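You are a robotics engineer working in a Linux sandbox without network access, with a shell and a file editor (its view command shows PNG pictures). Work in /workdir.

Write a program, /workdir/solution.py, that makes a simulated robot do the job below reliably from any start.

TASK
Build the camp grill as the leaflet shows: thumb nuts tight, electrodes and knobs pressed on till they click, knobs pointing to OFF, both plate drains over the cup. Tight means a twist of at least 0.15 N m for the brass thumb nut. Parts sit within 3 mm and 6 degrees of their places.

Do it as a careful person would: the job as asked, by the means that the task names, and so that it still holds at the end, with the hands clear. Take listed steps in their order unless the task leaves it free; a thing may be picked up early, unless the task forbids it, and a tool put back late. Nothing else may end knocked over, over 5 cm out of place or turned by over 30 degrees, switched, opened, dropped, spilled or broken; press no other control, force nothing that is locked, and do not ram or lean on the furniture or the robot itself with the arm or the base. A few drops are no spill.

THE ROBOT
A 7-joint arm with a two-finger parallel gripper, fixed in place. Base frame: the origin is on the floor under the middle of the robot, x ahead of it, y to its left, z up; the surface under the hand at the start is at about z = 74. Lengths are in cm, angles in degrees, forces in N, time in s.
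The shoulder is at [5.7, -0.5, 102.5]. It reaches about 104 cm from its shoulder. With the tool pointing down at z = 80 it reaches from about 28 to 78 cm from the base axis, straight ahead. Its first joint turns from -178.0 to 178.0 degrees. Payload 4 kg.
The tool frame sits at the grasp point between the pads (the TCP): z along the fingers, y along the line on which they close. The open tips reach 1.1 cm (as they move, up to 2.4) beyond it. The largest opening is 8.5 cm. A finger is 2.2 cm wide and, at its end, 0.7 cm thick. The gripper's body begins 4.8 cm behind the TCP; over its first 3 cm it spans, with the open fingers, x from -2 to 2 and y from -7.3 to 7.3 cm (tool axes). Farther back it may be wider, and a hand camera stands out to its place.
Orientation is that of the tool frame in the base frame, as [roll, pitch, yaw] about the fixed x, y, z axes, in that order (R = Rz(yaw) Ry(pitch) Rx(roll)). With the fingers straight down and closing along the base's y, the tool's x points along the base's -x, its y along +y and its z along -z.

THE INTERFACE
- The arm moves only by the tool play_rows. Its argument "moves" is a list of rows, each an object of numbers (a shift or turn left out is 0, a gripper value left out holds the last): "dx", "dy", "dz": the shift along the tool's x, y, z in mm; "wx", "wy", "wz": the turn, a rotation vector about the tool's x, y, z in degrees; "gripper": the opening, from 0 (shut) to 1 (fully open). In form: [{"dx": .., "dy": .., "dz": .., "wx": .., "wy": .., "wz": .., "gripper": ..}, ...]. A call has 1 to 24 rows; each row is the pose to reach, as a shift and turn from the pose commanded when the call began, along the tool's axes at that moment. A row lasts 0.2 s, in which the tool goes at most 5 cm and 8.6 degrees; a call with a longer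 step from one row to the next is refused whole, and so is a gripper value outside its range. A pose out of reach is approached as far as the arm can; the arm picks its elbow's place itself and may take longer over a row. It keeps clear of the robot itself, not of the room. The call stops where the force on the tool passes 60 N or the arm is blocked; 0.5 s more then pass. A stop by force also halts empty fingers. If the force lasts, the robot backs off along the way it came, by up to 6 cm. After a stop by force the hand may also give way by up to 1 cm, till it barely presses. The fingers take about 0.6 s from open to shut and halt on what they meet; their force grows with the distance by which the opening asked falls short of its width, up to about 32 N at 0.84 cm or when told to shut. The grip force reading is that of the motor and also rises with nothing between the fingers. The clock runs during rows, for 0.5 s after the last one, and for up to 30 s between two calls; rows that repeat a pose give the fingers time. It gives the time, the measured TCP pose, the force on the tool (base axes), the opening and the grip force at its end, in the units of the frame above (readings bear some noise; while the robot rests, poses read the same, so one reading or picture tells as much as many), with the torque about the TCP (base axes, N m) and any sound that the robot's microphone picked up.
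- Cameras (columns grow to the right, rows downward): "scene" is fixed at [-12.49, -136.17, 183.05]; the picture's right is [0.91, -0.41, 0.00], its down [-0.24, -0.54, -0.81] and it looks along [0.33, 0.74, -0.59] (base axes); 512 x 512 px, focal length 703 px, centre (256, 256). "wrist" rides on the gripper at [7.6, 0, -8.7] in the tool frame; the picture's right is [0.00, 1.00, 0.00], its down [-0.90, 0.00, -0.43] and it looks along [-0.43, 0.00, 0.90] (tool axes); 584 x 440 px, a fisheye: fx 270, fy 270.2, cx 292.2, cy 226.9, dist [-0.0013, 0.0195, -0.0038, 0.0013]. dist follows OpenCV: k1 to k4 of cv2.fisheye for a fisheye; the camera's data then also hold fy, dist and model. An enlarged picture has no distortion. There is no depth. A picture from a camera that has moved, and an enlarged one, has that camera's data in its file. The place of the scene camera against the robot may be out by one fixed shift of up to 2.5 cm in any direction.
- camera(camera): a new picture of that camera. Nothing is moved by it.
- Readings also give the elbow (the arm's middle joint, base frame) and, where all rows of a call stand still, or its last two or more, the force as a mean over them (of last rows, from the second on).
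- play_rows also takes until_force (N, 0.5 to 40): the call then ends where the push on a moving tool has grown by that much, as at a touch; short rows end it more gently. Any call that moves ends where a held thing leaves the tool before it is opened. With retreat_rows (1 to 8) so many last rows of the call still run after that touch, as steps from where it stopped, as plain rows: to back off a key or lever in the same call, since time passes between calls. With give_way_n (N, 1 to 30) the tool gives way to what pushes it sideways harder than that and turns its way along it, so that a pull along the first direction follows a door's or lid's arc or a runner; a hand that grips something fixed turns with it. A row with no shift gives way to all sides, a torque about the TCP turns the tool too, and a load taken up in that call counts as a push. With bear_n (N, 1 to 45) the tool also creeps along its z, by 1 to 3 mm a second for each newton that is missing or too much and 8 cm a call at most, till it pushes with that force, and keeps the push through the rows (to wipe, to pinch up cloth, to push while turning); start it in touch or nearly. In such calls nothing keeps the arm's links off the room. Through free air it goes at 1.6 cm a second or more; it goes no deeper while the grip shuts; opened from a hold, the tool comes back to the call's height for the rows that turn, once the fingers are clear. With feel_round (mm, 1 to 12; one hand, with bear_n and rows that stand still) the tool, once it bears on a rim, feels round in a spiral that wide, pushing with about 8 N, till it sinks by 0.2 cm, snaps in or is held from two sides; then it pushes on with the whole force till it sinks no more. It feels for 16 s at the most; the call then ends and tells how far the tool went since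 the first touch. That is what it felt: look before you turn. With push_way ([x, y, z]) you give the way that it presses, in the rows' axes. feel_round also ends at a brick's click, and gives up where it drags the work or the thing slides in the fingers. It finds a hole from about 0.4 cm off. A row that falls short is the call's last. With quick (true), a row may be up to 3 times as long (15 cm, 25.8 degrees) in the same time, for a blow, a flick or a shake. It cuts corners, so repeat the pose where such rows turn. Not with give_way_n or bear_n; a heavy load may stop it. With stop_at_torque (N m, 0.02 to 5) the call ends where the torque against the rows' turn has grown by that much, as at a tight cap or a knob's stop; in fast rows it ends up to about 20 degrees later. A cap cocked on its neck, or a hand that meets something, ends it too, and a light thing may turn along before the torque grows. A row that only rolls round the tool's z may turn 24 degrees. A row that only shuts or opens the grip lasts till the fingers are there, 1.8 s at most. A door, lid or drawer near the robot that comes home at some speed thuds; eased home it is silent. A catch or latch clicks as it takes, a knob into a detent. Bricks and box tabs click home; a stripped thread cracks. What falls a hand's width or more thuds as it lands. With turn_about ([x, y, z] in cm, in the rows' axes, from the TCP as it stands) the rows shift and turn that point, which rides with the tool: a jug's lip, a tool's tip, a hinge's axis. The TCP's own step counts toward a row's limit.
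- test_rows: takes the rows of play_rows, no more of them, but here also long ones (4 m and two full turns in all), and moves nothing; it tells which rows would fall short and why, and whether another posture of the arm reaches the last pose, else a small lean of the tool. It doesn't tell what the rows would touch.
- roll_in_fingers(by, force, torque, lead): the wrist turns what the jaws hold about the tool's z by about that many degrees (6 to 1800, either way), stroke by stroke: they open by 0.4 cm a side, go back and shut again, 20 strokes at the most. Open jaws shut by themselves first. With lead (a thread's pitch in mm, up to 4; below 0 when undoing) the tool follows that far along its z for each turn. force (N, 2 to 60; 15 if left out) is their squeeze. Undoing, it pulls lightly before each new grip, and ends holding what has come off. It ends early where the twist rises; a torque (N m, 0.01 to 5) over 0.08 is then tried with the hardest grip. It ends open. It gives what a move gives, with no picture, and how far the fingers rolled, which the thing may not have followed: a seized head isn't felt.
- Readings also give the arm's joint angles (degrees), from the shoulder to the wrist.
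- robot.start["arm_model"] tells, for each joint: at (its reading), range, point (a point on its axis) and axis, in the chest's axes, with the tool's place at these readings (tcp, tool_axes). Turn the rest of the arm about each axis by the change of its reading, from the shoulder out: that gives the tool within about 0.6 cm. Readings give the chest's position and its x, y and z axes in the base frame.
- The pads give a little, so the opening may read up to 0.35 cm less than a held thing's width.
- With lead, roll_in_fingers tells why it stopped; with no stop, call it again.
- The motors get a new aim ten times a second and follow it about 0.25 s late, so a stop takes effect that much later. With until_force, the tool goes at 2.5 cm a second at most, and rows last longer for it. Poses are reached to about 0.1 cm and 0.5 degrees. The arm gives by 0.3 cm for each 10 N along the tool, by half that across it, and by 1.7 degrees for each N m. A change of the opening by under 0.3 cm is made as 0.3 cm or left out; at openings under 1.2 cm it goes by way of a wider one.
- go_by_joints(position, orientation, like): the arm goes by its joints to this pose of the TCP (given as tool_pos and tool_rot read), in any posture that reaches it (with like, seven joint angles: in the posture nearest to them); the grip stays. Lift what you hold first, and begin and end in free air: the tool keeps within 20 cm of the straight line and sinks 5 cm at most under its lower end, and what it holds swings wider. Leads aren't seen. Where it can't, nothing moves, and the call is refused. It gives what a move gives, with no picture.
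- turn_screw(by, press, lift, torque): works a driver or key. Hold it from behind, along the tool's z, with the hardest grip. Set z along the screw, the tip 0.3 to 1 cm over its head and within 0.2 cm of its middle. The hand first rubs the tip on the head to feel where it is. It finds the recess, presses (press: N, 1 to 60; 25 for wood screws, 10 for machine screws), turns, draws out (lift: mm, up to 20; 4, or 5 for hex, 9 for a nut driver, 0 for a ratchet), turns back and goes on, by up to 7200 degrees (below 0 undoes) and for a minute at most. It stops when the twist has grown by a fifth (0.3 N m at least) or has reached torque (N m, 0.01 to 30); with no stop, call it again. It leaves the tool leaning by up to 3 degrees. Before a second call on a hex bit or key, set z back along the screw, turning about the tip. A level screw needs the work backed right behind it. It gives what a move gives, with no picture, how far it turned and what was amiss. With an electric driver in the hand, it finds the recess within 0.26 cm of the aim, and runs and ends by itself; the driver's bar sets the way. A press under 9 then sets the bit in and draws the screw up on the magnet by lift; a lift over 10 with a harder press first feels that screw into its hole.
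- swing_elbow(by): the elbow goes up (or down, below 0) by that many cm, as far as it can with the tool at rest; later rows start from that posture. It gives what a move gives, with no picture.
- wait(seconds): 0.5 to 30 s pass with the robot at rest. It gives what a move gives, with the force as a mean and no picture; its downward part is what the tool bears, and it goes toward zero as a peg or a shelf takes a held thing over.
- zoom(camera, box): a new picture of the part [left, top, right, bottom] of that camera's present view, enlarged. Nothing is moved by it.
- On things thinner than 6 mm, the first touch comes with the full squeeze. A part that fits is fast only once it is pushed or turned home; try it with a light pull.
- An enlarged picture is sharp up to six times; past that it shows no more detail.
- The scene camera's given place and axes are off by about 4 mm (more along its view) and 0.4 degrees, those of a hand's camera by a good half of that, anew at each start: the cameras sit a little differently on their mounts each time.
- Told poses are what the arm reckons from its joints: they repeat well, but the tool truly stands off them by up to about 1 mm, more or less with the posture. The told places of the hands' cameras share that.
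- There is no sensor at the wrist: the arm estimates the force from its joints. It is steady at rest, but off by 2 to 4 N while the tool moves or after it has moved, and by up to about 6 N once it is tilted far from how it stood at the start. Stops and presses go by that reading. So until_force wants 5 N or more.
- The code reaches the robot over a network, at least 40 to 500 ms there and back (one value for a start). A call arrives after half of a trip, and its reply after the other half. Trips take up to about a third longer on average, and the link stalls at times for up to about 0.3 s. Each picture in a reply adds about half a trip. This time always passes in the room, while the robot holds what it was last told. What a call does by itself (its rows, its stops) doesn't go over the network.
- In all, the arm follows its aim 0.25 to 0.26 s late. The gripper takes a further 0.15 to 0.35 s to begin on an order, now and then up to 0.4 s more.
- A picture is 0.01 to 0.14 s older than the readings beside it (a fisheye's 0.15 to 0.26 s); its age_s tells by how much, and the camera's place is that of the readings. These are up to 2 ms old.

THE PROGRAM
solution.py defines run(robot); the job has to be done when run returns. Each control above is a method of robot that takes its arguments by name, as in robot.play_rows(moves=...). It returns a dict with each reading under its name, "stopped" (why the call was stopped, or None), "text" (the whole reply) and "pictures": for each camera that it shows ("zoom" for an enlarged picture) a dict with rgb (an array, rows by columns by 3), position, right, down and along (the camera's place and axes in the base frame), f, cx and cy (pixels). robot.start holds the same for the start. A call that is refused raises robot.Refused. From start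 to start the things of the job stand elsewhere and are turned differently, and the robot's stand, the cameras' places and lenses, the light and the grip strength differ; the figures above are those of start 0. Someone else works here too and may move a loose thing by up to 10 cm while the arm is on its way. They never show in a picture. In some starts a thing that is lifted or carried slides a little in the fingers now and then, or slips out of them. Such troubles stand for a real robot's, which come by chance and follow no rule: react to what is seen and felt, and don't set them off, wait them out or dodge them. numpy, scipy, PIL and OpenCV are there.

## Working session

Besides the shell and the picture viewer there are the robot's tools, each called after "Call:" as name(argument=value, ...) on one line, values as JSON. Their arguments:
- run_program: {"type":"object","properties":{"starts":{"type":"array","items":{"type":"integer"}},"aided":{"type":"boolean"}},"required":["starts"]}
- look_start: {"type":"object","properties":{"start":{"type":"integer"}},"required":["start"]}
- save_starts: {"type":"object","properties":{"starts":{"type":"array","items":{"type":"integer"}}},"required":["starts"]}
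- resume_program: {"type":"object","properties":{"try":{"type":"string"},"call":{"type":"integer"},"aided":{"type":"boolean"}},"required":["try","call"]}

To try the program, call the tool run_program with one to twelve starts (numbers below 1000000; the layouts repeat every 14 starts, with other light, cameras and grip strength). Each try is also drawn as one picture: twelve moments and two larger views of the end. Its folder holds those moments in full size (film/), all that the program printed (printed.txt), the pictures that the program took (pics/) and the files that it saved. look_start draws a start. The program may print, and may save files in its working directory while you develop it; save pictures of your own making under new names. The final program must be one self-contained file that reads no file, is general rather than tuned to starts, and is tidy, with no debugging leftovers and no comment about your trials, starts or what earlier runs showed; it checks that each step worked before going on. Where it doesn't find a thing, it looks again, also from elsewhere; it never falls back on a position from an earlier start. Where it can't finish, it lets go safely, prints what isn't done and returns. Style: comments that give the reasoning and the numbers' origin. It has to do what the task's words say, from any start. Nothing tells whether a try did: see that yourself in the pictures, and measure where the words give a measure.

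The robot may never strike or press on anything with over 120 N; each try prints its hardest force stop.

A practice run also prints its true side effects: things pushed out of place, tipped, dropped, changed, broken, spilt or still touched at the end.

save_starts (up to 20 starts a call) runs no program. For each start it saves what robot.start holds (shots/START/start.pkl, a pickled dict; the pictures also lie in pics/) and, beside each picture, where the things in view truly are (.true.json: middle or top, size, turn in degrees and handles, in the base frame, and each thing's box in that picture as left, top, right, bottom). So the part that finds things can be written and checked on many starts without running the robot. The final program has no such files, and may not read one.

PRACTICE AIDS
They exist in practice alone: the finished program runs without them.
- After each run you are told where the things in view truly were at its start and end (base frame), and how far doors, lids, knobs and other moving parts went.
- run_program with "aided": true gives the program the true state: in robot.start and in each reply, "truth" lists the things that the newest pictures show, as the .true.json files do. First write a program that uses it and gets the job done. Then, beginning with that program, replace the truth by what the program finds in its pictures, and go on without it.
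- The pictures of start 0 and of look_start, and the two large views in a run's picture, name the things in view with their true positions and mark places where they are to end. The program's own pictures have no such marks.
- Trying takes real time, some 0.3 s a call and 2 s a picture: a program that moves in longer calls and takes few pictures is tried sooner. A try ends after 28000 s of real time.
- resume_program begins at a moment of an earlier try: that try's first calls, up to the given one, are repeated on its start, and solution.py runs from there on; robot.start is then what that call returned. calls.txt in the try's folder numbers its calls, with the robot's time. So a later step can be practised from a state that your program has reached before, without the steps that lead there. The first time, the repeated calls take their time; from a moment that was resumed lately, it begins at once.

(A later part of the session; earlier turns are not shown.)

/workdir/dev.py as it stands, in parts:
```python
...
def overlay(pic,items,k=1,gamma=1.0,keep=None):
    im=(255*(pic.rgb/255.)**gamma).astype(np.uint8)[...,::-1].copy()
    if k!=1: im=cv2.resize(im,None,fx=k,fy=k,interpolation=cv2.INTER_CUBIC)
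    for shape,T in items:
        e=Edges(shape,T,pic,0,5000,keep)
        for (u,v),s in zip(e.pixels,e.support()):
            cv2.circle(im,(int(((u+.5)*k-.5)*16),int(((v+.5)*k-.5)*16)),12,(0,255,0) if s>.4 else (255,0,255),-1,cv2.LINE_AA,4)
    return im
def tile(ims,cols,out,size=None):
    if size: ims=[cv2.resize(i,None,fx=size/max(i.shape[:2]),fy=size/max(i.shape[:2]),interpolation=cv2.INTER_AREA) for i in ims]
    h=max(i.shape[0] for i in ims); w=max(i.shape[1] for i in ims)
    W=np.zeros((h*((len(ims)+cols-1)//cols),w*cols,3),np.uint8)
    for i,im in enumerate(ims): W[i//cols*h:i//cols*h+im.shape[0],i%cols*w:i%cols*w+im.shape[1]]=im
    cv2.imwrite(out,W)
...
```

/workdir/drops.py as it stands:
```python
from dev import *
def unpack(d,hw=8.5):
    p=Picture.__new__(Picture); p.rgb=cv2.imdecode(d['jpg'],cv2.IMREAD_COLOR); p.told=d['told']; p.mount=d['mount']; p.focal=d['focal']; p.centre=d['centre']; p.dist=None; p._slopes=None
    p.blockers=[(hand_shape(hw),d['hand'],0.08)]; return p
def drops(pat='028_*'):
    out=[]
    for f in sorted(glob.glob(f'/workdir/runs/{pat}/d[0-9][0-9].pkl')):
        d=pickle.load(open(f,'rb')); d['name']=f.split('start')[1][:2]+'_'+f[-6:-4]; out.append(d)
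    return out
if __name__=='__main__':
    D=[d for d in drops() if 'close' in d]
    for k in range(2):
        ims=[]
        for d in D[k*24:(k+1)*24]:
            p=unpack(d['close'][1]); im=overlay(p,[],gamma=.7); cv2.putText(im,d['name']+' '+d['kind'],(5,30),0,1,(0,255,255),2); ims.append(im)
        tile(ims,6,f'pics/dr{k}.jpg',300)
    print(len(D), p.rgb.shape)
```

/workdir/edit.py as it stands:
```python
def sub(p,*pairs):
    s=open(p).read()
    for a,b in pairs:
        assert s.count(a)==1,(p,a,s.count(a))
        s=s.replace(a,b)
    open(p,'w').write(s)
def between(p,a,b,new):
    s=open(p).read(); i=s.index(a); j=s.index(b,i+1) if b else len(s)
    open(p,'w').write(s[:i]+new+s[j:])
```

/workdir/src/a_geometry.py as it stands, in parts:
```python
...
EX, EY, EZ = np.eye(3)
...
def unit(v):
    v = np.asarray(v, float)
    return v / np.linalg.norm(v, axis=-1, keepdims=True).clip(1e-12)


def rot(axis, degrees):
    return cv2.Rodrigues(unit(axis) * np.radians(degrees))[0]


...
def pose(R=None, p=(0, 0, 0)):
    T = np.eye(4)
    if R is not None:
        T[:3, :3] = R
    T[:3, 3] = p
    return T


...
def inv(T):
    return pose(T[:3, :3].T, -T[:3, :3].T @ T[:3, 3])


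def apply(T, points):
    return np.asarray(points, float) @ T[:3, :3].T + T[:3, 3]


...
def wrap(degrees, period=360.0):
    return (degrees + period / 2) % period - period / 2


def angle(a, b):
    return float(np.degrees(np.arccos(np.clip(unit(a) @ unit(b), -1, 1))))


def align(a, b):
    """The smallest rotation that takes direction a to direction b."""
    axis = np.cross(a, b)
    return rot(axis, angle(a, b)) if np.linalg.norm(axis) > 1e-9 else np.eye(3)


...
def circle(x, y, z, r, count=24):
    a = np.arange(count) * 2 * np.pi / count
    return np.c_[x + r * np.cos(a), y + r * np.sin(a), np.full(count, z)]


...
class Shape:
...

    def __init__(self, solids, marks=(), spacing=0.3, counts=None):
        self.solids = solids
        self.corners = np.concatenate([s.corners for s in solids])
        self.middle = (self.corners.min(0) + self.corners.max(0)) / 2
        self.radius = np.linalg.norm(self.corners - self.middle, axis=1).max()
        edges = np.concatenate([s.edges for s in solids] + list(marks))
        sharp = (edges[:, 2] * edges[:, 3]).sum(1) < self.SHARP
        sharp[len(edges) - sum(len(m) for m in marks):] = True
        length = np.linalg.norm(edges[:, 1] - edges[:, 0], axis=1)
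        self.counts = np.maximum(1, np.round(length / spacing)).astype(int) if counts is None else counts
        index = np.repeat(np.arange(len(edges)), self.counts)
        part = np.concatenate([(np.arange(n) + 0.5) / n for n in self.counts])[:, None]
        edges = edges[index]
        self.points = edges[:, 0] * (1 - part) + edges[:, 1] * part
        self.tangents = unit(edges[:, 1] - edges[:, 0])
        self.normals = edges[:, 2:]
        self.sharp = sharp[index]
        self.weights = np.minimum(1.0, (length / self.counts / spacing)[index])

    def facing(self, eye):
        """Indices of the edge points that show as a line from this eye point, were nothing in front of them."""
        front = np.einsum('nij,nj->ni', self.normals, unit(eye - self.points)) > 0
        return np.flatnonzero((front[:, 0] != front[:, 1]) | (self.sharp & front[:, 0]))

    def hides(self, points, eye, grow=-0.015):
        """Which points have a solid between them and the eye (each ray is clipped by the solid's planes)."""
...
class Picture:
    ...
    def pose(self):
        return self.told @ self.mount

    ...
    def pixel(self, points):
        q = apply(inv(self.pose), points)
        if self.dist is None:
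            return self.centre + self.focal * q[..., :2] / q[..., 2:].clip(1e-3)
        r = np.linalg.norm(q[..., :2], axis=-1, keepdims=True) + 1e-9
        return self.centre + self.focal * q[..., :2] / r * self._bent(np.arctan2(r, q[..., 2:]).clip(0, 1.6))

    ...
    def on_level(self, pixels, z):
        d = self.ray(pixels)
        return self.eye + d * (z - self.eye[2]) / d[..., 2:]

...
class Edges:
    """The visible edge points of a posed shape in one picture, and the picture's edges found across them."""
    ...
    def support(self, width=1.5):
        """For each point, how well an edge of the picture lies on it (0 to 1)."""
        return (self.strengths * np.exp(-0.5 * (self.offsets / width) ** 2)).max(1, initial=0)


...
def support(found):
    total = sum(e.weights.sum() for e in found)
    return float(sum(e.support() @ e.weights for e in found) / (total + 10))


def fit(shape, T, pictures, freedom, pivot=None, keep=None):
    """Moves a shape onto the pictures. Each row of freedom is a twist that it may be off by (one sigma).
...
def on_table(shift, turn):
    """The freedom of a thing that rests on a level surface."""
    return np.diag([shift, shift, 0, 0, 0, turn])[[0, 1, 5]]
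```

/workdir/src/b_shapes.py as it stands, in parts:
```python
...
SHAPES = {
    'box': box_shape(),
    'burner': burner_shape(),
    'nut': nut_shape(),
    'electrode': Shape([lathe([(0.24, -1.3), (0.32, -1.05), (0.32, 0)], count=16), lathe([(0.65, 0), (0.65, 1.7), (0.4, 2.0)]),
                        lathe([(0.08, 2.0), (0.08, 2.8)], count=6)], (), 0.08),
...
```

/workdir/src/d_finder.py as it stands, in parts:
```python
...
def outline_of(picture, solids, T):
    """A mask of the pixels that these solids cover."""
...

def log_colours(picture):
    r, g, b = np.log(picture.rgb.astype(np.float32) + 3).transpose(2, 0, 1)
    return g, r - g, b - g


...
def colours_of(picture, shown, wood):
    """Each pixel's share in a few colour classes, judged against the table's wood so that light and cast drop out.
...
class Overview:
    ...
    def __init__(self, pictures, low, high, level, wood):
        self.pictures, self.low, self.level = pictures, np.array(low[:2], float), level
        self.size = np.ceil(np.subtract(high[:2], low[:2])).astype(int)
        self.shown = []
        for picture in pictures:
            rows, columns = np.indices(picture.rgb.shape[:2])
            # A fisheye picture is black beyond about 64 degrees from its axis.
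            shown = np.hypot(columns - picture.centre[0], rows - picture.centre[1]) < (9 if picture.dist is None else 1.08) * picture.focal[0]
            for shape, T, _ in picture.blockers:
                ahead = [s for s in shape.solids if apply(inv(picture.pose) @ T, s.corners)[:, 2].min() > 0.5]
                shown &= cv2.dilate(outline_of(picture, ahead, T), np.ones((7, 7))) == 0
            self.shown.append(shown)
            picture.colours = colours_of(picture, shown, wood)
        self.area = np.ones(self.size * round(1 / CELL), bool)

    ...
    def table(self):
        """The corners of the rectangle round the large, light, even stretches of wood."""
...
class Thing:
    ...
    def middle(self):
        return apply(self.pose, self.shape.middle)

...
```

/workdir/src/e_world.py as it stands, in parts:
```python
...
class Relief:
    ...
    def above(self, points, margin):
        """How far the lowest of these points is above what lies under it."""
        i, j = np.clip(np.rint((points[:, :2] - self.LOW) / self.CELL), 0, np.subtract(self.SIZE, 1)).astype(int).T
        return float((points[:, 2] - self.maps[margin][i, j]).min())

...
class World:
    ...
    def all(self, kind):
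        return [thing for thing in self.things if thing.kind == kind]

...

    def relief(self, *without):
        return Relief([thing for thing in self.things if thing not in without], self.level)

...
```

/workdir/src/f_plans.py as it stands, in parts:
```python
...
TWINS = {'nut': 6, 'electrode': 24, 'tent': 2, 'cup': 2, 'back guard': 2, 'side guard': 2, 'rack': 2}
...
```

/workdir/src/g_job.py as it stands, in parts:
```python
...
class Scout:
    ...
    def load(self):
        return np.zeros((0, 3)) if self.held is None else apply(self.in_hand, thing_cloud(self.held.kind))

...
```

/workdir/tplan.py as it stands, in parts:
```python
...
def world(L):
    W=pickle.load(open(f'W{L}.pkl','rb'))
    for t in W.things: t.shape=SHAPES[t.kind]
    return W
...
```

```bash
cd /workdir; export OMP_NUM_THREADS=1; timeout 550 python3 tsearch.py close 16_ 19_ 21_; (timeout 400 python3 tsearch.py wide 14_ 16_ > o1.txt &  timeout 400 python3 tsearch.py wide 19_ 21_ > o2.txt; wait); echo; cat o1.txt o2.txt
```

```text
16_00 nut    t  2 a 15 tilt 0 | 0.20 0.48 g0.1 d0.2 t4 | 0.18 0.50 g0.1 d0.2 t1 | 0.06 0.28 g0.9 d0.6 t179
16_02 burner t  2 a 2 tilt 11 | 0.62 0.61 g-4.9 d0.2 t11 | 0.44 0.46 g-4.9 d0.2 t5 | 0.34 0.51 g-4.8 d0.3 t157
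16_03 burner t  2 a 2 tilt 28 | 0.49 0.64 g-1.3 d0.2 t28 | 0.45 0.62 g-1.3 d0.2 t27 | 0.23 0.41 g-1.3 d0.2 t115
16_05 knob   t  3 a 4 tilt 89 | 0.28 0.62 g-0.1 d0.3 t89 | 0.21 0.54 g-0.0 d0.2 t89 | 0.21 0.49 g0.3 d0.2 t89
16_06 tent   t  2 a 2 tilt 26 | 0.52 0.73 g0.0 d0.2 t26 | 0.32 0.51 g0.1 d2.0 t26 | 0.28 0.69 g-1.9 d1.8 t74
16_07 tent   t  2 a 2 tilt 102 | 0.17 0.52 g-2.8 d0.6 t115 | 0.12 0.53 g-2.9 d1.1 t79 | 0.04 0.32 g2.2 d3.6 t26
16_08 cup    t  2 a 3 tilt 90 | 0.35 0.61 g-0.0 d0.2 t91 | 0.34 0.61 g-0.0 d0.2 t91 | 0.34 0.61 g-0.1 d0.2 t91
16_10 side g t  1 a 2 tilt 115 | 0.63 0.81 g0.0 d0.2 t115 | 0.58 0.81 g0.0 d0.2 t115 | 0.48 0.68 g-0.1 d0.2 t65
16_11 side g t  1 a 2 tilt 79 | 0.50 0.68 g0.1 d0.3 t79 | 0.34 0.56 g0.0 d0.3 t101 | 0.09 0.30 g1.5 d2.6 t67
16_12 flat p t  3 a 2 tilt 20 | 0.49 0.60 g-0.5 d1.2 t20 | 0.48 0.62 g-0.5 d0.3 t20 | 0.24 0.49 g-1.1 d1.3 t150
19_00 nut    t  3 a 41 tilt 90 | 0.18 0.42 g0.1 d0.1 t88 | 0.08 0.31 g0.1 d0.8 t91 | 0.05 0.32 g0.5 d0.4 t87
19_01 nut    t  2 a 21 tilt 90 | 0.11 0.45 g-0.2 d0.1 t89 | 0.09 0.37 g-0.3 d0.3 t91 | 0.09 0.38 g0.3 d0.3 t89
19_02 burner t  2 a 2 tilt 146 | 0.21 0.54 g-2.3 d0.2 t152 | 0.21 0.50 g-2.4 d0.2 t34 | 0.17 0.43 g-0.5 d0.4 t96
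19_03 burner t  2 a 2 tilt 34 | 0.69 0.74 g0.0 d0.1 t33 | 0.51 0.70 g0.0 d0.1 t145 | 0.39 0.52 g-0.1 d0.2 t29
19_05 knob   t  2 a 1 tilt 0 | 0.45 0.63 g0.1 d0.1 t1 | 0.44 0.63 g0.1 d0.1 t1 | 0.31 0.49 g0.1 d0.1 t1
19_06 tent   t  2 a 2 tilt 157 | 0.68 0.69 g-0.0 d0.2 t157 | 0.67 0.69 g-0.0 d0.2 t157 | 0.29 0.51 g0.0 d0.9 t23
19_07 tent   t  2 a 2 tilt 33 | 0.45 0.64 g-2.4 d0.1 t33 | 0.26 0.46 g-1.2 d1.7 t32 | 0.22 0.32 g-2.4 d1.5 t63
19_08 cup    t  2 a 3 tilt 0 | 0.42 0.68 g-0.4 d0.4 t94 | 0.40 0.62 g-0.1 d0.3 t0 | 0.39 0.66 g-0.4 d0.4 t89
19_09 electr t  2 a 3 tilt 90 | 0.39 0.60 g0.2 d0.3 t90 | 0.38 0.59 g0.2 d0.3 t90 | 0.10 0.36 g-0.3 d0.3 t63
19_10 electr t  1 a 5 tilt 90 | 0.46 0.65 g0.2 d0.4 t90 | 0.45 0.63 g0.3 d0.4 t89 | 0.43 0.64 g0.3 d0.4 t89
19_11 side g t  2 a 2 tilt 52 | 0.48 0.66 g-2.9 d0.1 t52 | 0.48 0.66 g-2.9 d0.2 t52 | 0.47 0.66 g-2.9 d0.1 t52
19_12 side g t  1 a 2 tilt 86 | 0.66 0.93 g-0.0 d0.1 t86 | 0.61 0.93 g-0.0 d0.1 t85 | 0.61 0.89 g0.0 d0.1 t87
19_13 flat p t  3 a 2 tilt 30 | 0.55 0.70 g-2.4 d0.2 t30 | 0.54 0.67 g-3.1 d1.2 t30 | 0.28 0.66 g-2.3 d0.6 t150
21_00 nut    t  2 a 22 tilt 90 | 0.11 0.38 g-0.3 d0.4 t93 | 0.07 0.39 g-0.3 d0.3 t93 | 0.00 0.34 g-0.4 d0.6 t91
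21_01 nut    t  2 a 23 tilt 0 | 0.16 0.46 g0.0 d0.3 t1 | 0.13 0.45 g-0.0 d0.3 t4 | 0.12 0.39 g-1.8 d0.3 t9
21_02 burner t  2 a 2 tilt 25 | 0.66 0.61 g-0.1 d0.4 t25 | 0.33 0.42 g-0.1 d0.3 t42 | 0.26 0.40 g-0.1 d0.3 t35
21_03 burner t  2 a 2 tilt 81 | 0.37 0.59 g-0.0 d0.3 t99 | 0.23 0.45 g-0.2 d0.4 t107 | 0.13 0.40 g-2.7 d2.5 t112
21_04 knob   t  3 a 4 tilt 56 | 0.26 0.50 g-0.6 d0.3 t57 | 0.11 0.35 g-0.8 d0.4 t58 | 0.00 0.27 g-1.8 d1.4 t96
21_06 tent   t  2 a 2 tilt 35 | 0.30 0.61 g0.0 d0.3 t34 | 0.14 0.57 g-5.4 d1.7 t13 | 0.08 0.47 g-10.0 d5.1 t68
21_07 tent   t  2 a 2 tilt 157 | 0.67 0.72 g-0.0 d0.3 t157 | 0.62 0.72 g-0.0 d0.3 t157 | 0.45 0.48 g0.1 d0.3 t177
21_09 electr t  1 a 3 tilt 91 | 0.29 0.58 g-0.7 d0.5 t91 | 0.27 0.57 g-0.7 d0.6 t91 | 0.26 0.58 g-0.7 d0.6 t91
21_11 side g t  1 a 2 tilt 102 | 0.46 0.67 g-1.3 d0.3 t102 | 0.38 0.54 g-0.5 d0.3 t78 | 0.36 0.54 g-0.5 d0.3 t78
21_12 side g t  1 a 2 tilt 104 | 0.44 0.69 g-3.4 d0.3 t105 | 0.30 0.58 g-0.4 d0.3 t75 | 0.16 0.53 g-2.5 d1.8 t104
21_13 flat p t  3 a 2 tilt 0 | 0.60 0.66 g0.5 d0.3 t0 | 0.49 0.62 g0.5 d1.2 t0 | 0.30 0.42 g-1.7 d1.4 t15

14_02 burner t  8 a 40 tilt 153 | 0.29 0.43 g-0.0 d0.1 t37 | 0.29 0.54 g0.0 d0.1 t149 | 0.27 0.52 g-0.0 d0.2 t156
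14_03 burner t  8 a 43 tilt 80 | 0.28 0.46 g-0.1 d0.1 t100 | 0.26 0.42 g-0.2 d0.4 t80 | 0.16 0.36 g0.3 d0.9 t82
14_04 knob   t 18 a 60 tilt 90 | 0.17 0.54 g-0.2 d0.2 t90 | 0.14 0.49 g-0.2 d0.2 t89 | 0.11 0.40 g-3.8 d0.2 t89
14_05 knob   t 18 a 60 tilt 135 | 0.27 0.58 g-4.0 d0.2 t136 | 0.26 0.52 g-4.1 d0.2 t136 | 0.24 0.51 g-4.1 d0.2 t136
14_08 cup    t  8 a 30 tilt 90 | 0.25 0.56 g-0.3 d0.4 t82 | 0.15 0.49 g-0.6 d0.6 t88 | 0.14 0.50 g-0.2 d0.6 t96
14_11 side g t  5 a 49 tilt 41 | 0.39 0.61 g-0.4 d0.2 t41 | 0.26 0.48 g0.5 d0.2 t139 | 0.09 0.38 g-11.0 d21.9 t140
14_12 side g t  5 a 44 tilt 90 | 0.12 0.37 g-11.0 d13.5 t141 | 0.03 0.40 g-7.3 d11.6 t31 | 0.03 0.35 g-11.3 d13.6 t40
14_13 flat p t 10 a 50 tilt 44 | 0.38 0.51 g-0.1 d0.2 t44 | 0.31 0.48 g-0.1 d1.3 t44 | 0.12 0.45 g-1.0 d1.3 t143
16_00 nut    t  2 a 12 tilt 0 | 0.16 0.42 g0.1 d0.2 t3 | 0.14 0.43 g-0.2 d0.4 t10 | 0.11 0.39 g-0.1 d0.4 t13
16_02 burner t  8 a 41 tilt 11 | 0.53 0.52 g-4.6 d0.2 t12 | 0.35 0.57 g-5.3 d0.6 t170 | 0.32 0.54 g-5.4 d0.4 t150
16_03 burner t  9 a 47 tilt 28 | 0.32 0.55 g-1.3 d0.2 t28 | 0.24 0.55 g-1.4 d0.2 t149 | 0.20 0.47 g-1.4 d0.3 t25
16_05 knob   t 16 a 60 tilt 89 | 0.33 0.54 g-0.2 d13.8 t1 | 0.27 0.66 g-0.1 d0.3 t88 | 0.25 0.64 g-0.1 d0.2 t88
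16_06 tent   t  6 a 34 tilt 26 | 0.41 0.59 g-0.0 d0.3 t26 | 0.17 0.51 g-1.9 d1.9 t74 | 0.14 0.31 g-0.1 d1.4 t117
16_07 tent   t  5 a 33 tilt 102 | 0.14 0.63 g-1.8 d0.6 t92 | 0.14 0.55 g-3.2 d4.4 t31 | 0.10 0.38 g-1.4 d1.5 t105
16_08 cup    t 11 a 60 tilt 90 | 0.18 0.44 g-0.0 d0.2 t92 | 0.15 0.44 g-0.0 d0.2 t92 | 0.14 0.44 g-0.1 d0.3 t92
16_10 side g t  5 a 42 tilt 115 | 0.55 0.81 g0.1 d0.1 t115 | 0.53 0.79 g0.1 d0.2 t116 | 0.50 0.81 g0.1 d0.1 t115
16_11 side g t  6 a 50 tilt 79 | 0.38 0.68 g0.1 d0.2 t79 | 0.29 0.55 g0.0 d0.2 t101 | 0.10 0.40 g-10.1 d23.2 t140
16_12 flat p t 10 a 50 tilt 20 | 0.36 0.62 g-0.5 d0.3 t20 | 0.36 0.58 g-0.5 d1.2 t20 | 0.27 0.66 g-0.4 d0.5 t159
19_00 nut    t  4 a 41 tilt 90 | 0.24 0.53 g0.1 d0.1 t89 | 0.24 0.53 g0.1 d0.1 t89 | 0.21 0.53 g0.2 d0.0 t89
19_01 nut    t  4 a 44 tilt 90 | 0.06 0.57 g0.0 d0.2 t95 | 0.01 0.56 g-0.1 d0.2 t92 | -0.01 0.45 g0.4 d0.4 t94
19_02 burner t  8 a 38 tilt 146 | 0.17 0.44 g-0.6 d0.4 t83 | 0.13 0.48 g-4.9 d0.2 t32 | 0.11 0.40 g-3.2 d0.9 t121
19_03 burner t  7 a 37 tilt 34 | 0.52 0.61 g0.0 d0.2 t35 | 0.37 0.52 g0.0 d0.5 t31 | 0.35 0.55 g-0.1 d0.2 t172
19_05 knob   t 18 a 60 tilt 0 | 0.43 0.71 g0.0 d51.3 t19 | 0.23 0.64 g-1.4 d51.2 t165 | 0.22 0.63 g-1.5 d51.2 t163
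19_06 tent   t  7 a 41 tilt 157 | 0.50 0.55 g0.1 d0.1 t156 | 0.50 0.55 g0.1 d0.1 t156 | 0.28 0.39 g-6.6 d1.2 t157
19_07 tent   t  7 a 46 tilt 33 | 0.29 0.56 g-1.2 d0.0 t33 | 0.19 0.49 g-1.3 d0.6 t33 | 0.15 0.42 g-2.5 d0.3 t21
19_08 cup    t 11 a 59 tilt 0 | 0.41 0.70 g-0.3 d0.2 t86 | 0.39 0.70 g-0.2 d0.1 t85 | 0.39 0.62 g0.0 d0.1 t1
19_09 electr t  3 a 60 tilt 90 | 0.33 0.65 g0.1 d0.3 t94 | 0.32 0.66 g0.1 d0.3 t91 | 0.26 0.60 g0.3 d0.4 t79
19_10 electr t  3 a 60 tilt 90 | 0.41 0.72 g0.3 d0.4 t90 | 0.17 0.42 g-0.8 d14.0 t104 | 0.17 0.53 g-0.0 d0.7 t73
19_11 side g t  5 a 48 tilt 52 | 0.33 0.63 g-2.9 d0.1 t52 | 0.25 0.53 g0.3 d0.1 t128 | 0.06 0.63 g-7.3 d19.4 t63
19_12 side g t  5 a 50 tilt 86 | 0.64 0.93 g0.1 d0.1 t86 | 0.58 0.93 g0.0 d0.1 t85 | 0.57 0.92 g0.1 d0.1 t87
19_13 flat p t 11 a 50 tilt 30 | 0.50 0.71 g-2.5 d0.2 t30 | 0.33 0.68 g-3.1 d1.2 t30 | 0.33 0.68 g-3.1 d1.2 t30
21_00 nut    t  2 a 21 tilt 90 | 0.04 0.53 g0.1 d0.2 t92 | 0.03 0.52 g-0.3 d0.3 t96 | 0.03 0.52 g0.0 d0.2 t95
21_01 nut    t  2 a 19 tilt 0 | 0.17 0.51 g-0.0 d0.3 t8 | 0.06 0.36 g-1.8 d0.4 t168 | 0.06 0.36 g0.6 d0.4 t176
21_02 burner t  7 a 41 tilt 25 | 0.41 0.48 g-0.1 d0.3 t25 | 0.27 0.37 g-0.0 d0.2 t30 | 0.21 0.36 g-0.1 d0.3 t36
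21_03 burner t  8 a 43 tilt 81 | 0.21 0.42 g-0.5 d0.8 t99 | 0.16 0.42 g-0.1 d0.5 t81 | 0.11 0.43 g-2.3 d2.4 t97
21_04 knob   t 16 a 60 tilt 56 | 0.18 0.56 g-0.4 d0.4 t63 | 0.17 0.58 g-0.7 d0.3 t59 | 0.17 0.52 g-0.7 d0.3 t59
21_06 tent   t  6 a 35 tilt 35 | 0.19 0.54 g0.0 d0.3 t35 | 0.19 0.54 g0.0 d0.3 t34 | 0.05 0.37 g-4.4 d1.4 t34
21_07 tent   t  6 a 38 tilt 157 | 0.45 0.61 g-0.1 d0.3 t158 | 0.44 0.61 g-0.1 d0.3 t158 | 0.42 0.61 g0.1 d0.2 t157
21_09 electr t  3 a 60 tilt 91 | 0.30 0.76 g-0.7 d0.6 t92 | 0.25 0.76 g-0.7 d0.6 t92 | 0.19 0.69 g-1.0 d0.6 t96
21_11 side g t  4 a 40 tilt 102 | 0.39 0.61 g-1.3 d0.2 t102 | 0.27 0.48 g-0.5 d0.2 t78 | 0.05 0.28 g-6.8 d11.7 t168
21_12 side g t  5 a 46 tilt 104 | 0.31 0.69 g-3.6 d0.3 t105 | 0.20 0.68 g-10.2 d9.5 t21 | 0.12 0.55 g-8.2 d10.5 t150
21_13 flat p t  9 a 50 tilt 0 | 0.53 0.67 g0.5 d1.2 t0 | 0.51 0.71 g0.5 d0.3 t0 | 0.41 0.77 g1.2 d0.5 t179
```

```bash
cd /workdir; cat > t.py <<'E'
from edit import *
sub('src/a_geometry.py',
("def __init__(self, solids, marks=(), spacing=0.3, counts=None):\n        self.solids = solids\n","def __init__(self, solids, marks=(), spacing=0.3):\n        self.solids, self.spacing = solids, spacing\n"),
("""        self.counts = np.maximum(1, np.round(length / spacing)).astype(int) if counts is None else counts
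        index = np.repeat(np.arange(len(edges)), self.counts)
        part = np.concatenate([(np.arange(n) + 0.5) / n for n in self.counts])[:, None]""",
"""        counts = np.maximum(1, np.round(length / spacing)).astype(int)
        index = np.repeat(np.arange(len(edges)), counts)
        part = np.concatenate([(np.arange(n) + 0.5) / n for n in counts])[:, None]"""),
("(length / self.counts / spacing)","(length / counts / spacing)"))
sub('src/d_finder.py',
('''def log_colours(picture):''','''def covered_by(picture, shape, T, margin):
    """A mask of the pixels within a margin of those of a shape's solids that are wholly ahead of the camera."""
    ahead = [solid for solid in shape.solids if apply(inv(picture.pose) @ T, solid.corners)[:, 2].min() > 0.5]
    return cv2.dilate(outline_of(picture, ahead, T), np.ones((2 * margin + 1,) * 2)) > 0


def log_colours(picture):'''),
("""                ahead = [s for s in shape.solids if apply(inv(picture.pose) @ T, s.corners)[:, 2].min() > 0.5]
                shown &= cv2.dilate(outline_of(picture, ahead, T), np.ones((7, 7))) == 0
""","""                shown &= ~covered_by(picture, shape, T, 3)
"""))
E
PYTHONPATH=. python3 t.py
cat > src/f_search.py <<'E'


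# ---------------------------------------------------------------- finding a fallen part, however it lies

def sphere(count):
    """Evenly spread directions, a golden angle apart."""
    z, turn = 1 - (2 * np.arange(count) + 1) / count, 2.39996 * np.arange(count)
    return np.c_[np.sqrt(1 - z * z) * np.cos(turn), np.sqrt(1 - z * z) * np.sin(turn), z]


def lattice(step, *halves):
    return step * np.array(list(itertools.product(*(np.arange(-round(half / step), round(half / step) + 1) for half in halves))))


ASPECTS, SLANTS, SAMPLES = sphere(300), 12, 48
CHANCE = 0.25  # the share of a wrong outline that happens to lie on edges


@functools.lru_cache(16)
def aspects(kind):
    """For each of the ASPECTS: some points on the edges that show from there, their tangents, and the edges' whole length."""
    shape, samples, lengths = SHAPES[kind], [], []
    for direction in ASPECTS:
        eye = shape.middle + direction * (14 + shape.radius)
        index = shape.facing(eye)
        index = index[~shape.hides(shape.points[index], eye)]
        length = np.cumsum(shape.weights[index] * np.linalg.norm(np.cross(shape.tangents[index], direction), axis=1))
        samples.append(index[np.searchsorted(length, (np.arange(SAMPLES) + 0.5) / SAMPLES * length[-1])])
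        lengths.append(length[-1] * shape.spacing)
    return (shape.points - shape.middle).astype(np.float32)[samples], shape.tangents.astype(np.float32)[samples], np.float32(lengths)


class Traces:
    """The edges of an enlarged picture that no known thing explains, with the distance to the nearest one of each slant."""

    def __init__(self, picture, world, kind):
        self.picture, self.kind = picture, kind
        gx, gy = picture.slopes
        rows, columns = np.indices(gx.shape[:2])
        picture.colours = colours_of(picture, rows >= 0, world.wood)
        # Grain and shadows are put down: an edge counts in full only next to the part's own colour.
        own = cv2.dilate(cv2.blur(picture.colours['brass' if kind == 'nut' else 'neutral'], (3, 3)), np.ones((7, 7)))
        weight = 20 * np.maximum(own, 0.4 * (kind != 'nut'))[..., None]
        self.found = cv2.Canny((gx * weight).astype(np.int16), (gy * weight).astype(np.int16), 20 * 1.6, 20 * 3.2, L2gradient=True) > 0
        self.found &= world.on_table(picture.on_level(np.stack([columns, rows], -1), world.level), 4)
        for shape, T, _ in picture.blockers[:1] + [(thing.shape, thing.pose, 0) for thing in world.all('leaflet')]:
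            self.found &= ~covered_by(picture, shape, T, 5)
        self.slant = SLANTS * (0.5 + np.arctan2(2 * (gx * gy).sum(2), (gx * gx - gy * gy).sum(2)) / (2 * np.pi))
        for thing in world.things:
            picture.blockers[1:] = [(other.shape, other.pose, -0.02) for other in world.things if other is not thing]
            self.found &= ~self.along(Edges(thing.shape, thing.pose, picture, 0, 9999), thing.shape.spacing, 0.2)
        picture.blockers[1:] = [(other.shape, other.pose, 0.03) for other in world.things]
        self.distance = np.array([cv2.distanceTransform((~self.found | (np.abs(wrap(self.slant - k, SLANTS)) > 1.3)).astype(np.uint8),
                                                        cv2.DIST_L2, 3) for k in range(SLANTS)])
        self.distance[:, [0, -1]] = self.distance[:, :, [0, -1]] = 999

    def along(self, edges, spacing, width):
        """A mask of the pixels that lie on a band along some model edge and share its slant."""
        bands, tangents = np.zeros((SLANTS, *self.slant.shape), np.uint8), edges.across[:, ::-1] * (-1, 1)
        ends = np.rint(edges.pixels[:, None] + 0.6 * spacing * edges.scale * np.stack([tangents, -tangents], 1)).astype(np.int32)
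        slants = SLANTS * np.arctan2(tangents[:, 1], tangents[:, 0]) / np.pi
        for k, band in enumerate(bands):
            cv2.polylines(band, ends[np.abs(wrap(slants - k, SLANTS)) < 2], False, 1, int(2.5 + width * edges.scale))
        return np.take_along_axis(bands, np.rint(self.slant).astype(int)[None] % SLANTS, 0)[0] > 0

    def scale(self, points):
        return self.picture.focal[0] / apply(inv(self.picture.pose), points)[..., 2].clip(3)

    def amount(self, points, radius):
        """The length of the edges within a radius of each point."""
        total, scales = cv2.integral(self.found.astype(np.uint8)), self.scale(points)
        (x0, y0), (x1, y1) = ((self.picture.pixel(points) + s * scales[:, None] * radius).clip(0, self.found.shape[::-1]).astype(int).T
                              for s in (-1, 1))
        return (total[y1, x1] - total[y0, x1] - total[y1, x0] + total[y0, x0]) / scales

    def outlines(self, turns, middles):
        """For many poses at once: the slants, rows and columns of points on the part's edges, and the length of those."""
        (points, tangents, lengths), picture = aspects(self.kind), self.picture
        axes = picture.pose[:3, :3]
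        aspect = (((picture.eye - middles)[..., None, :] @ turns)[:, 0] @ ASPECTS.T).argmax(1)
        to_camera = np.float32(turns.transpose(0, 2, 1) @ axes)
        q, t = points[aspect] @ to_camera + np.float32((middles - picture.eye) @ axes)[..., None, :], tangents[aspect] @ to_camera
        u, v = (q[..., i] / q[..., 2].clip(1) for i in (0, 1))
        slants = np.rint(SLANTS / np.pi * np.arctan2(t[..., 1] - v * t[..., 2], t[..., 0] - u * t[..., 2])).astype(int) % SLANTS
        return slants, picture.centre[1] + picture.focal[1] * v, picture.centre[0] + picture.focal[0] * u, lengths[aspect]

    def match(self, turns, middles, blur):
        slants, *places, lengths = self.outlines(turns, middles)
        rows, columns = ((place + 0.5).clip(0, size - 1).astype(int) for place, size in zip(places, self.found.shape))
        return (np.maximum(0, 1 - self.distance[slants, rows, columns] / (1.5 + blur * self.scale(middles[:, None]))).mean(1) - CHANCE) * lengths

    def match_round(self, turns, anchor, shifts, step):
        """The same for each turn at each of some shifts from an anchor; these are small enough to only slide the outline about."""
        cell = step * self.scale(anchor)
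        moves = np.rint((self.picture.pixel(anchor + shifts) - self.picture.pixel(anchor)) / cell).astype(int).clip(-15, 15)
        half = np.abs(moves).max()
        rows, columns = (np.arange(0, size - 0.5, cell).round().astype(int) for size in self.found.shape)
        maps = (5.4 * (1 - self.distance[:, rows][:, :, columns] / (1.5 + 1.3 * cell))).clip(0).astype(np.uint8)  # 48 fives fit a byte
        windows = np.lib.stride_tricks.sliding_window_view(np.pad(maps, [(0, 0)] + [(2 * half + 1,) * 2] * 2), (2 * half + 1,) * 2, (1, 2))
        slants, *places, lengths = self.outlines(turns, anchor)
        rows, columns = ((place / cell + half + 1.5).clip(0, size - 1).astype(int) for place, size in zip(places, windows.shape[1:]))
        total = windows[slants, rows, columns].sum(1, dtype=np.uint8)[:, moves[:, 1] + half, moves[:, 0] + half]
        return (total / np.float32(5 * SAMPLES) - CHANCE) * lengths[:, None]

    def evidence(self, T):
        """The edges that the part explains in this pose, less a share of those that it lacks, against the usual length of its edges."""
        shape = SHAPES[self.kind]
        edges = Edges(shape, T, self.picture, 0, 9999)
        explained = (self.found & self.along(edges, shape.spacing, 0.06)).sum() / edges.scale
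        return (explained - 0.3 * shape.spacing * edges.weights @ (1 - edges.support())) / aspects(self.kind)[2].mean()


def anchors(traces, relief, radius, spacing, middle, span):
    """The points of a lattice, on or just over the relief, round which the pictures show most unexplained edges."""
    points = np.array([(*(middle[:2] + xy), relief.level + z) for xy in lattice(spacing, span, span)
                       for z in np.arange(0.3 + 0.35 * spacing, 12, 0.7 * spacing)])
    disc = np.concatenate([circle(0, 0, 0, share * (radius + 0.35 * spacing), 12) for share in (0, 0.5, 1)])
    points = points[[relief.above(point + disc, 1.6) < min(radius, 4) + 0.35 * spacing for point in points]]
    amount = np.mean([np.sqrt(np.minimum(trace.amount(points, radius + 0.3 * spacing) / radius, 12)) for trace in traces], axis=0)
    best = np.argsort(-amount)[:60]
    return points[best[amount[best] > 1]]


def distinct(scores, turns, middles, radius, apart, most):
    """The best few of many poses that differ from each other."""
    spots = middles[:, None] + turns.transpose(0, 2, 1)[:, 1:] * radius * [[0.4], [0.7]]
    free, chosen = np.ones(len(scores), bool), []
    while free.any() and len(chosen) < most:
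        chosen.append(np.flatnonzero(free)[scores[free].argmax()])
        free &= np.linalg.norm(spots - spots[chosen[-1]], axis=2).max(1) > apart
    return turns[chosen], middles[chosen]


def search(kind, pictures, world, middle, span):
    """Things of a kind within `span` of a point, as (evidence, thing), the best first.

    Turns 15 degrees apart are tried on a lattice about as coarse; the best are jiggled uphill with ever less blur, and then fitted.
    """
    shape, rng = SHAPES[kind], np.random.default_rng(0)
    traces = [Traces(picture, world, kind) for picture in pictures]
    step = min(0.14 * shape.radius, 1.0)
    spacing = min(11 * step, 7)
    shifts = lattice(step, spacing / 2, spacing / 2, 0.35 * spacing)
    turns = np.array([align(EZ, up) @ rot(EZ, spin) for up in sphere(170) for spin in np.arange(0, 360 / TWINS.get(kind, 1), 15)])
    tried = []
    for anchor in anchors(traces, world.relief(), shape.radius, spacing, middle, span):
        scores = sum(trace.match_round(turns, anchor, shifts, step) for trace in traces)
        best = np.argsort(-scores.max(1))[:150]
        tried.append((scores[best].max(1), turns[best], anchor + shifts[scores[best].argmax(1)]))
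    if not tried:
        return []
    scores, turns, middles = (np.concatenate(x) for x in zip(*tried))
    for size, count in ((1, 300), (0.6, 150), (0.35, 60), (0.2, 30), (0.1, 15)):
        turns, middles = distinct(scores, turns, middles, shape.radius, 1.5 * step, count)
        for _ in range(4):
            jiggle = size * rng.normal(size=(len(turns), 20, 6)) * np.linspace(0, 1, 20)[:, None]
            turns = Rotation.from_rotvec(9 * jiggle[..., 3:].reshape(-1, 3), degrees=True).as_matrix() @ np.repeat(turns, 20, 0)
            middles = (middles[:, None] + 0.6 * step * jiggle[..., :3]).reshape(-1, 3)
            scores = sum(trace.match(turns, middles, 1.3 * step * size) for trace in traces)
            best = scores.reshape(-1, 20).argmax(1) + np.arange(0, len(turns), 20)
            scores, turns, middles = scores[best], turns[best], middles[best]
    found = []
    for R, place in zip(*distinct(scores, turns, middles, shape.radius, 2 * step, 8)):
        T = fit(shape, pose(R, place - R @ shape.middle), pictures, np.diag([0.3 * step] * 3 + [3] * 3))[0]
        found.append((np.mean([trace.evidence(T) for trace in traces]), Thing(kind, T)))
    return sorted(found, key=lambda x: -x[0])
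E
cat > t.py <<'E'
from edit import *
sub('src/e_world.py',('''    def relief(self, *without):''','''    def on_table(self, points, margin):
        """Which points lie over the table, were it larger by a margin."""
        sides = self.table[[1, 3]] - self.table[0]
        return (np.abs((points[..., :2] - self.table.mean(0)) @ unit(sides).T) < np.linalg.norm(sides, axis=1) / 2 + margin).all(-1)

    def relief(self, *without):'''))
E
PYTHONPATH=. python3 t.py
cat > tsearch.py <<'E'
from drops import *
import time
def world_of(d,fixed):
    w=World.__new__(World); w.level=d['level']; w.wood=d['wood']; w.table=d['table']; w.things=[Thing(k,T) for k,T in d['things']]; w.box=w.things[0]; w.misses=[]
    for t in w.things:
        for k,m,T in fixed:
            if k==t.kind and np.linalg.norm(t.middle-m)<0.05: t.pose=T
    return w
FIX=pickle.load(open('fixed.pkl','rb')) if os.path.exists('fixed.pkl') else {}
if __name__=='__main__':
    mode=sys.argv[1]; names=sys.argv[2:]; ims=[]
    for d in drops():
        if 'close' not in d or (names and not any(n in d['name']+d['kind'] for n in names)): continue
        w=world_of(d,list(FIX.values())); pics=[unpack(p) for p in d[mode]]; t0=time.time(); kind=d['kind']
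        f=search(kind,pics,w,d['spot'] if mode=='wide' else d['true']+[.4,-.3,0],15 if mode=='wide' else 1.5)
        tr=[t for t in d['truth'] if np.allclose(t['centre'],d['true'])][0]
        def same(t): return abs(angle(t.pose[:3,2],EZ)-tr['tilt'])<9 and np.linalg.norm(t.middle-d['true'])<.7
        good=[o for o,t in f if same(t)]; bad=[(o,t) for o,t in f if not same(t)]
        print(d['name'],kind[:6].ljust(6),'%2d'%(time.time()-t0),'%.2f'%max(good,default=-1),*(['%.2f d%.1f t%.0f/%d'%(o,np.linalg.norm(t.middle-d['true']),angle(t.pose[:3,2],EZ),tr['tilt']) for o,t in bad[:1]]),'' if f and same(f[0][1]) else 'XXX',flush=True)
        im=overlay(pics[1],[(SHAPES[kind],f[0][1].pose)] if f else [],gamma=.7)
        if f:
            m=Traces(pics[1],w,kind).found; im[m]//=2; im[m,2]=255
            if mode=='close' and same(f[0][1]): FIX[d['name']]=(kind,d['true'],f[0][1].pose)
        cv2.putText(im,d['name'],(5,30),0,1,(0,255,255),2); ims.append(im)
    if mode=='close': pickle.dump(FIX,open('fixed.pkl','wb'))
    tile(ims,min(len(ims),3 if len(ims)<7 else 6),f'pics/s_{mode}.jpg',584 if len(ims)<7 else 300)
E
export OMP_NUM_THREADS=1; (timeout 550 python3 tsearch.py close > o1.txt &  timeout 550 python3 tsearch.py wide > o2.txt; wait); paste -d'|' <(awk '{printf "%-48s\n",$0}' o1.txt) <(cut -c14- o2.txt)
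```

```text
14_02 burner  3 0.78 0.88 d0.1 t24/153 XXX      | 9 0.62 0.79 d0.2 t25/153 XXX
14_03 burner  3 0.46 0.42 d2.7 t88/80           | 9 0.55 0.53 d0.1 t99/80 
14_04 knob    4 0.67                            |18 0.40 0.17 d6.0 t57/90 
14_05 knob    4 0.44 0.21 d0.5 t165/135         |17 0.59 0.37 d0.6 t166/135 
14_08 cup     4 0.63 0.29 d0.7 t75/90           |11 0.42 0.27 d1.1 t115/90 
14_11 side g  3 0.69 0.52 d0.2 t139/41          | 6 0.60 0.26 d22.4 t144/41 
14_12 side g  2 0.82 0.19 d1.1 t105/90          | 5 -1.00 0.25 d21.9 t152/90 XXX
14_13 flat p  4 0.56 0.51 d1.3 t44/44           |12 0.53 0.49 d1.3 t44/44 
16_00 nut     3 0.67 0.59 d0.3 t9/0             | 3 -1.00 0.69 d0.2 t9/0 XXX
16_02 burner  3 1.08 0.77 d0.3 t40/11           | 9 1.01 0.75 d0.1 t38/11 
16_03 burner  3 0.80 0.42 d0.2 t55/28           |10 0.77 0.44 d0.2 t56/28 
16_05 knob    3 0.63                            |17 0.60 0.72 d13.8 t1/89 XXX
16_06 tent    3 0.50 0.28 d1.8 t74/26           | 7 0.43 0.22 d1.9 t74/26 
16_07 tent    3 0.05 0.15 d0.6 t115/102 XXX     | 6 -1.00 0.17 d0.6 t114/102 XXX
16_08 cup     3 0.61 0.34 d0.1 t24/90           |12 0.33 0.13 d0.7 t152/90 
16_10 side g  2 0.93 0.74 d0.2 t65/115          | 6 0.81 0.64 d0.1 t65/115 
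16_11 side g  2 0.81 0.60 d0.3 t101/79          | 6 0.61 0.44 d0.3 t101/79 
16_12 flat p  4 0.82 0.74 d1.2 t20/20           |10 0.66 0.58 d1.2 t20/20 
19_00 nut     4 0.84 0.42 d0.8 t91/90           | 4 0.68 0.36 d0.9 t95/90 
19_01 nut     3 0.47 0.27 d0.8 t91/90           | 4 0.31 0.20 d0.7 t94/90 
19_02 burner  3 0.47 0.47 d0.2 t13/146          |10 0.33 0.52 d0.2 t32/146 XXX
19_03 burner  3 1.20 0.88 d0.1 t145/34          |10 1.07 1.01 d0.3 t9/34 
19_05 knob    3 1.06 0.42 d0.3 t23/0            |19 -1.00 1.06 d51.3 t19/0 XXX
19_06 tent    3 0.90 0.28 d0.9 t23/157          | 8 0.62 0.33 d0.4 t169/157 
19_07 tent    4 0.29 0.08 d1.8 t56/33           | 9 0.22 0.10 d0.8 t24/33 
19_08 cup     3 1.01 0.73 d0.3 t86/0            |11 0.72 0.58 d0.2 t91/0 
19_09 electr  2 0.89 0.57 d0.4 t70/90           | 3 0.72 0.64 d0.4 t108/90 
19_10 electr  2 0.99 0.37 d0.8 t78/90           | 3 0.85 0.57 d13.9 t99/90 
19_11 side g  2 0.77 0.59 d0.1 t128/52          | 6 0.61 0.45 d0.1 t128/52 
19_12 side g  2 0.92 0.57 d0.2 t97/86           | 6 0.92 0.72 d0.1 t95/86 
19_13 flat p  4 0.75 0.68 d1.2 t30/30           |11 0.64 0.59 d1.2 t30/30 
21_00 nut     3 0.53 0.30 d0.7 t90/90           | 3 0.36 0.27 d0.7 t88/90 
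21_01 nut     3 0.64 0.44 d0.6 t177/0           | 3 0.66 0.50 d0.4 t169/0 
21_02 burner  3 1.10 0.60 d0.3 t59/25           | 8 0.87 0.55 d0.2 t39/25 
21_03 burner  3 -1.00 0.52 d0.3 t99/81 XXX      | 9 0.38 0.36 d0.8 t99/81 
21_04 knob    3 0.83 0.16 d1.4 t99/56           |16 0.66 0.40 d0.6 t67/56 
21_06 tent    3 0.30 0.00 d1.2 t146/35          | 7 0.19 0.09 d25.6 t145/35 
21_07 tent    3 0.83 0.37 d0.3 t178/157         | 7 0.47 0.32 d0.2 t144/157 
21_09 electr  2 0.71 0.23 d0.9 t76/91           | 3 0.52 0.50 d0.6 t81/91 
21_11 side g  2 0.77 0.58 d0.3 t78/102          | 4 0.60 0.45 d0.2 t78/102 
21_12 side g  2 0.58 0.42 d0.3 t75/104          | 5 0.47 0.45 d9.4 t21/104 
21_13 flat p  4 0.98 0.89 d1.2 t0/0             |10 0.78 0.72 d1.2 t0/0 
```

```bash
cd /workdir; cat > t.py <<'E'
from tsearch import *
D={d['name']:d for d in drops()}; ims=[]
for n,i in (('14_02',0),('19_02',2),('21_03',0)):
    d=D[n]; w=world_of(d,list(FIX.values())); pics=[unpack(p) for p in d['close']]
    f=search('burner',pics,w,d['true'],1.5); t=f[0][1]
    for k in (i,2-i):
        p=pics[k]; px=p.pixel(t.corners); lo=np.maximum(px.min(0)-15,0).astype(int); hi=(px.max(0)+15).astype(int)
        im=overlay(p,[],gamma=.8); ims.append(im[lo[1]:hi[1],lo[0]:hi[0]])
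        if k==i: 
            im=overlay(p,[(t.shape,t.pose)],gamma=.8); m=Traces(p,w,'burner').found; im[m]=(0,0,255); ims.append(im[lo[1]:hi[1],lo[0]:hi[0]])
ims=[cv2.resize(i,None,fx=500/max(i.shape),fy=500/max(i.shape),interpolation=cv2.INTER_CUBIC) for i in ims]
tile(ims,3,'pics/t.jpg')
E
python3 t.py
```

```text
(no output)
```

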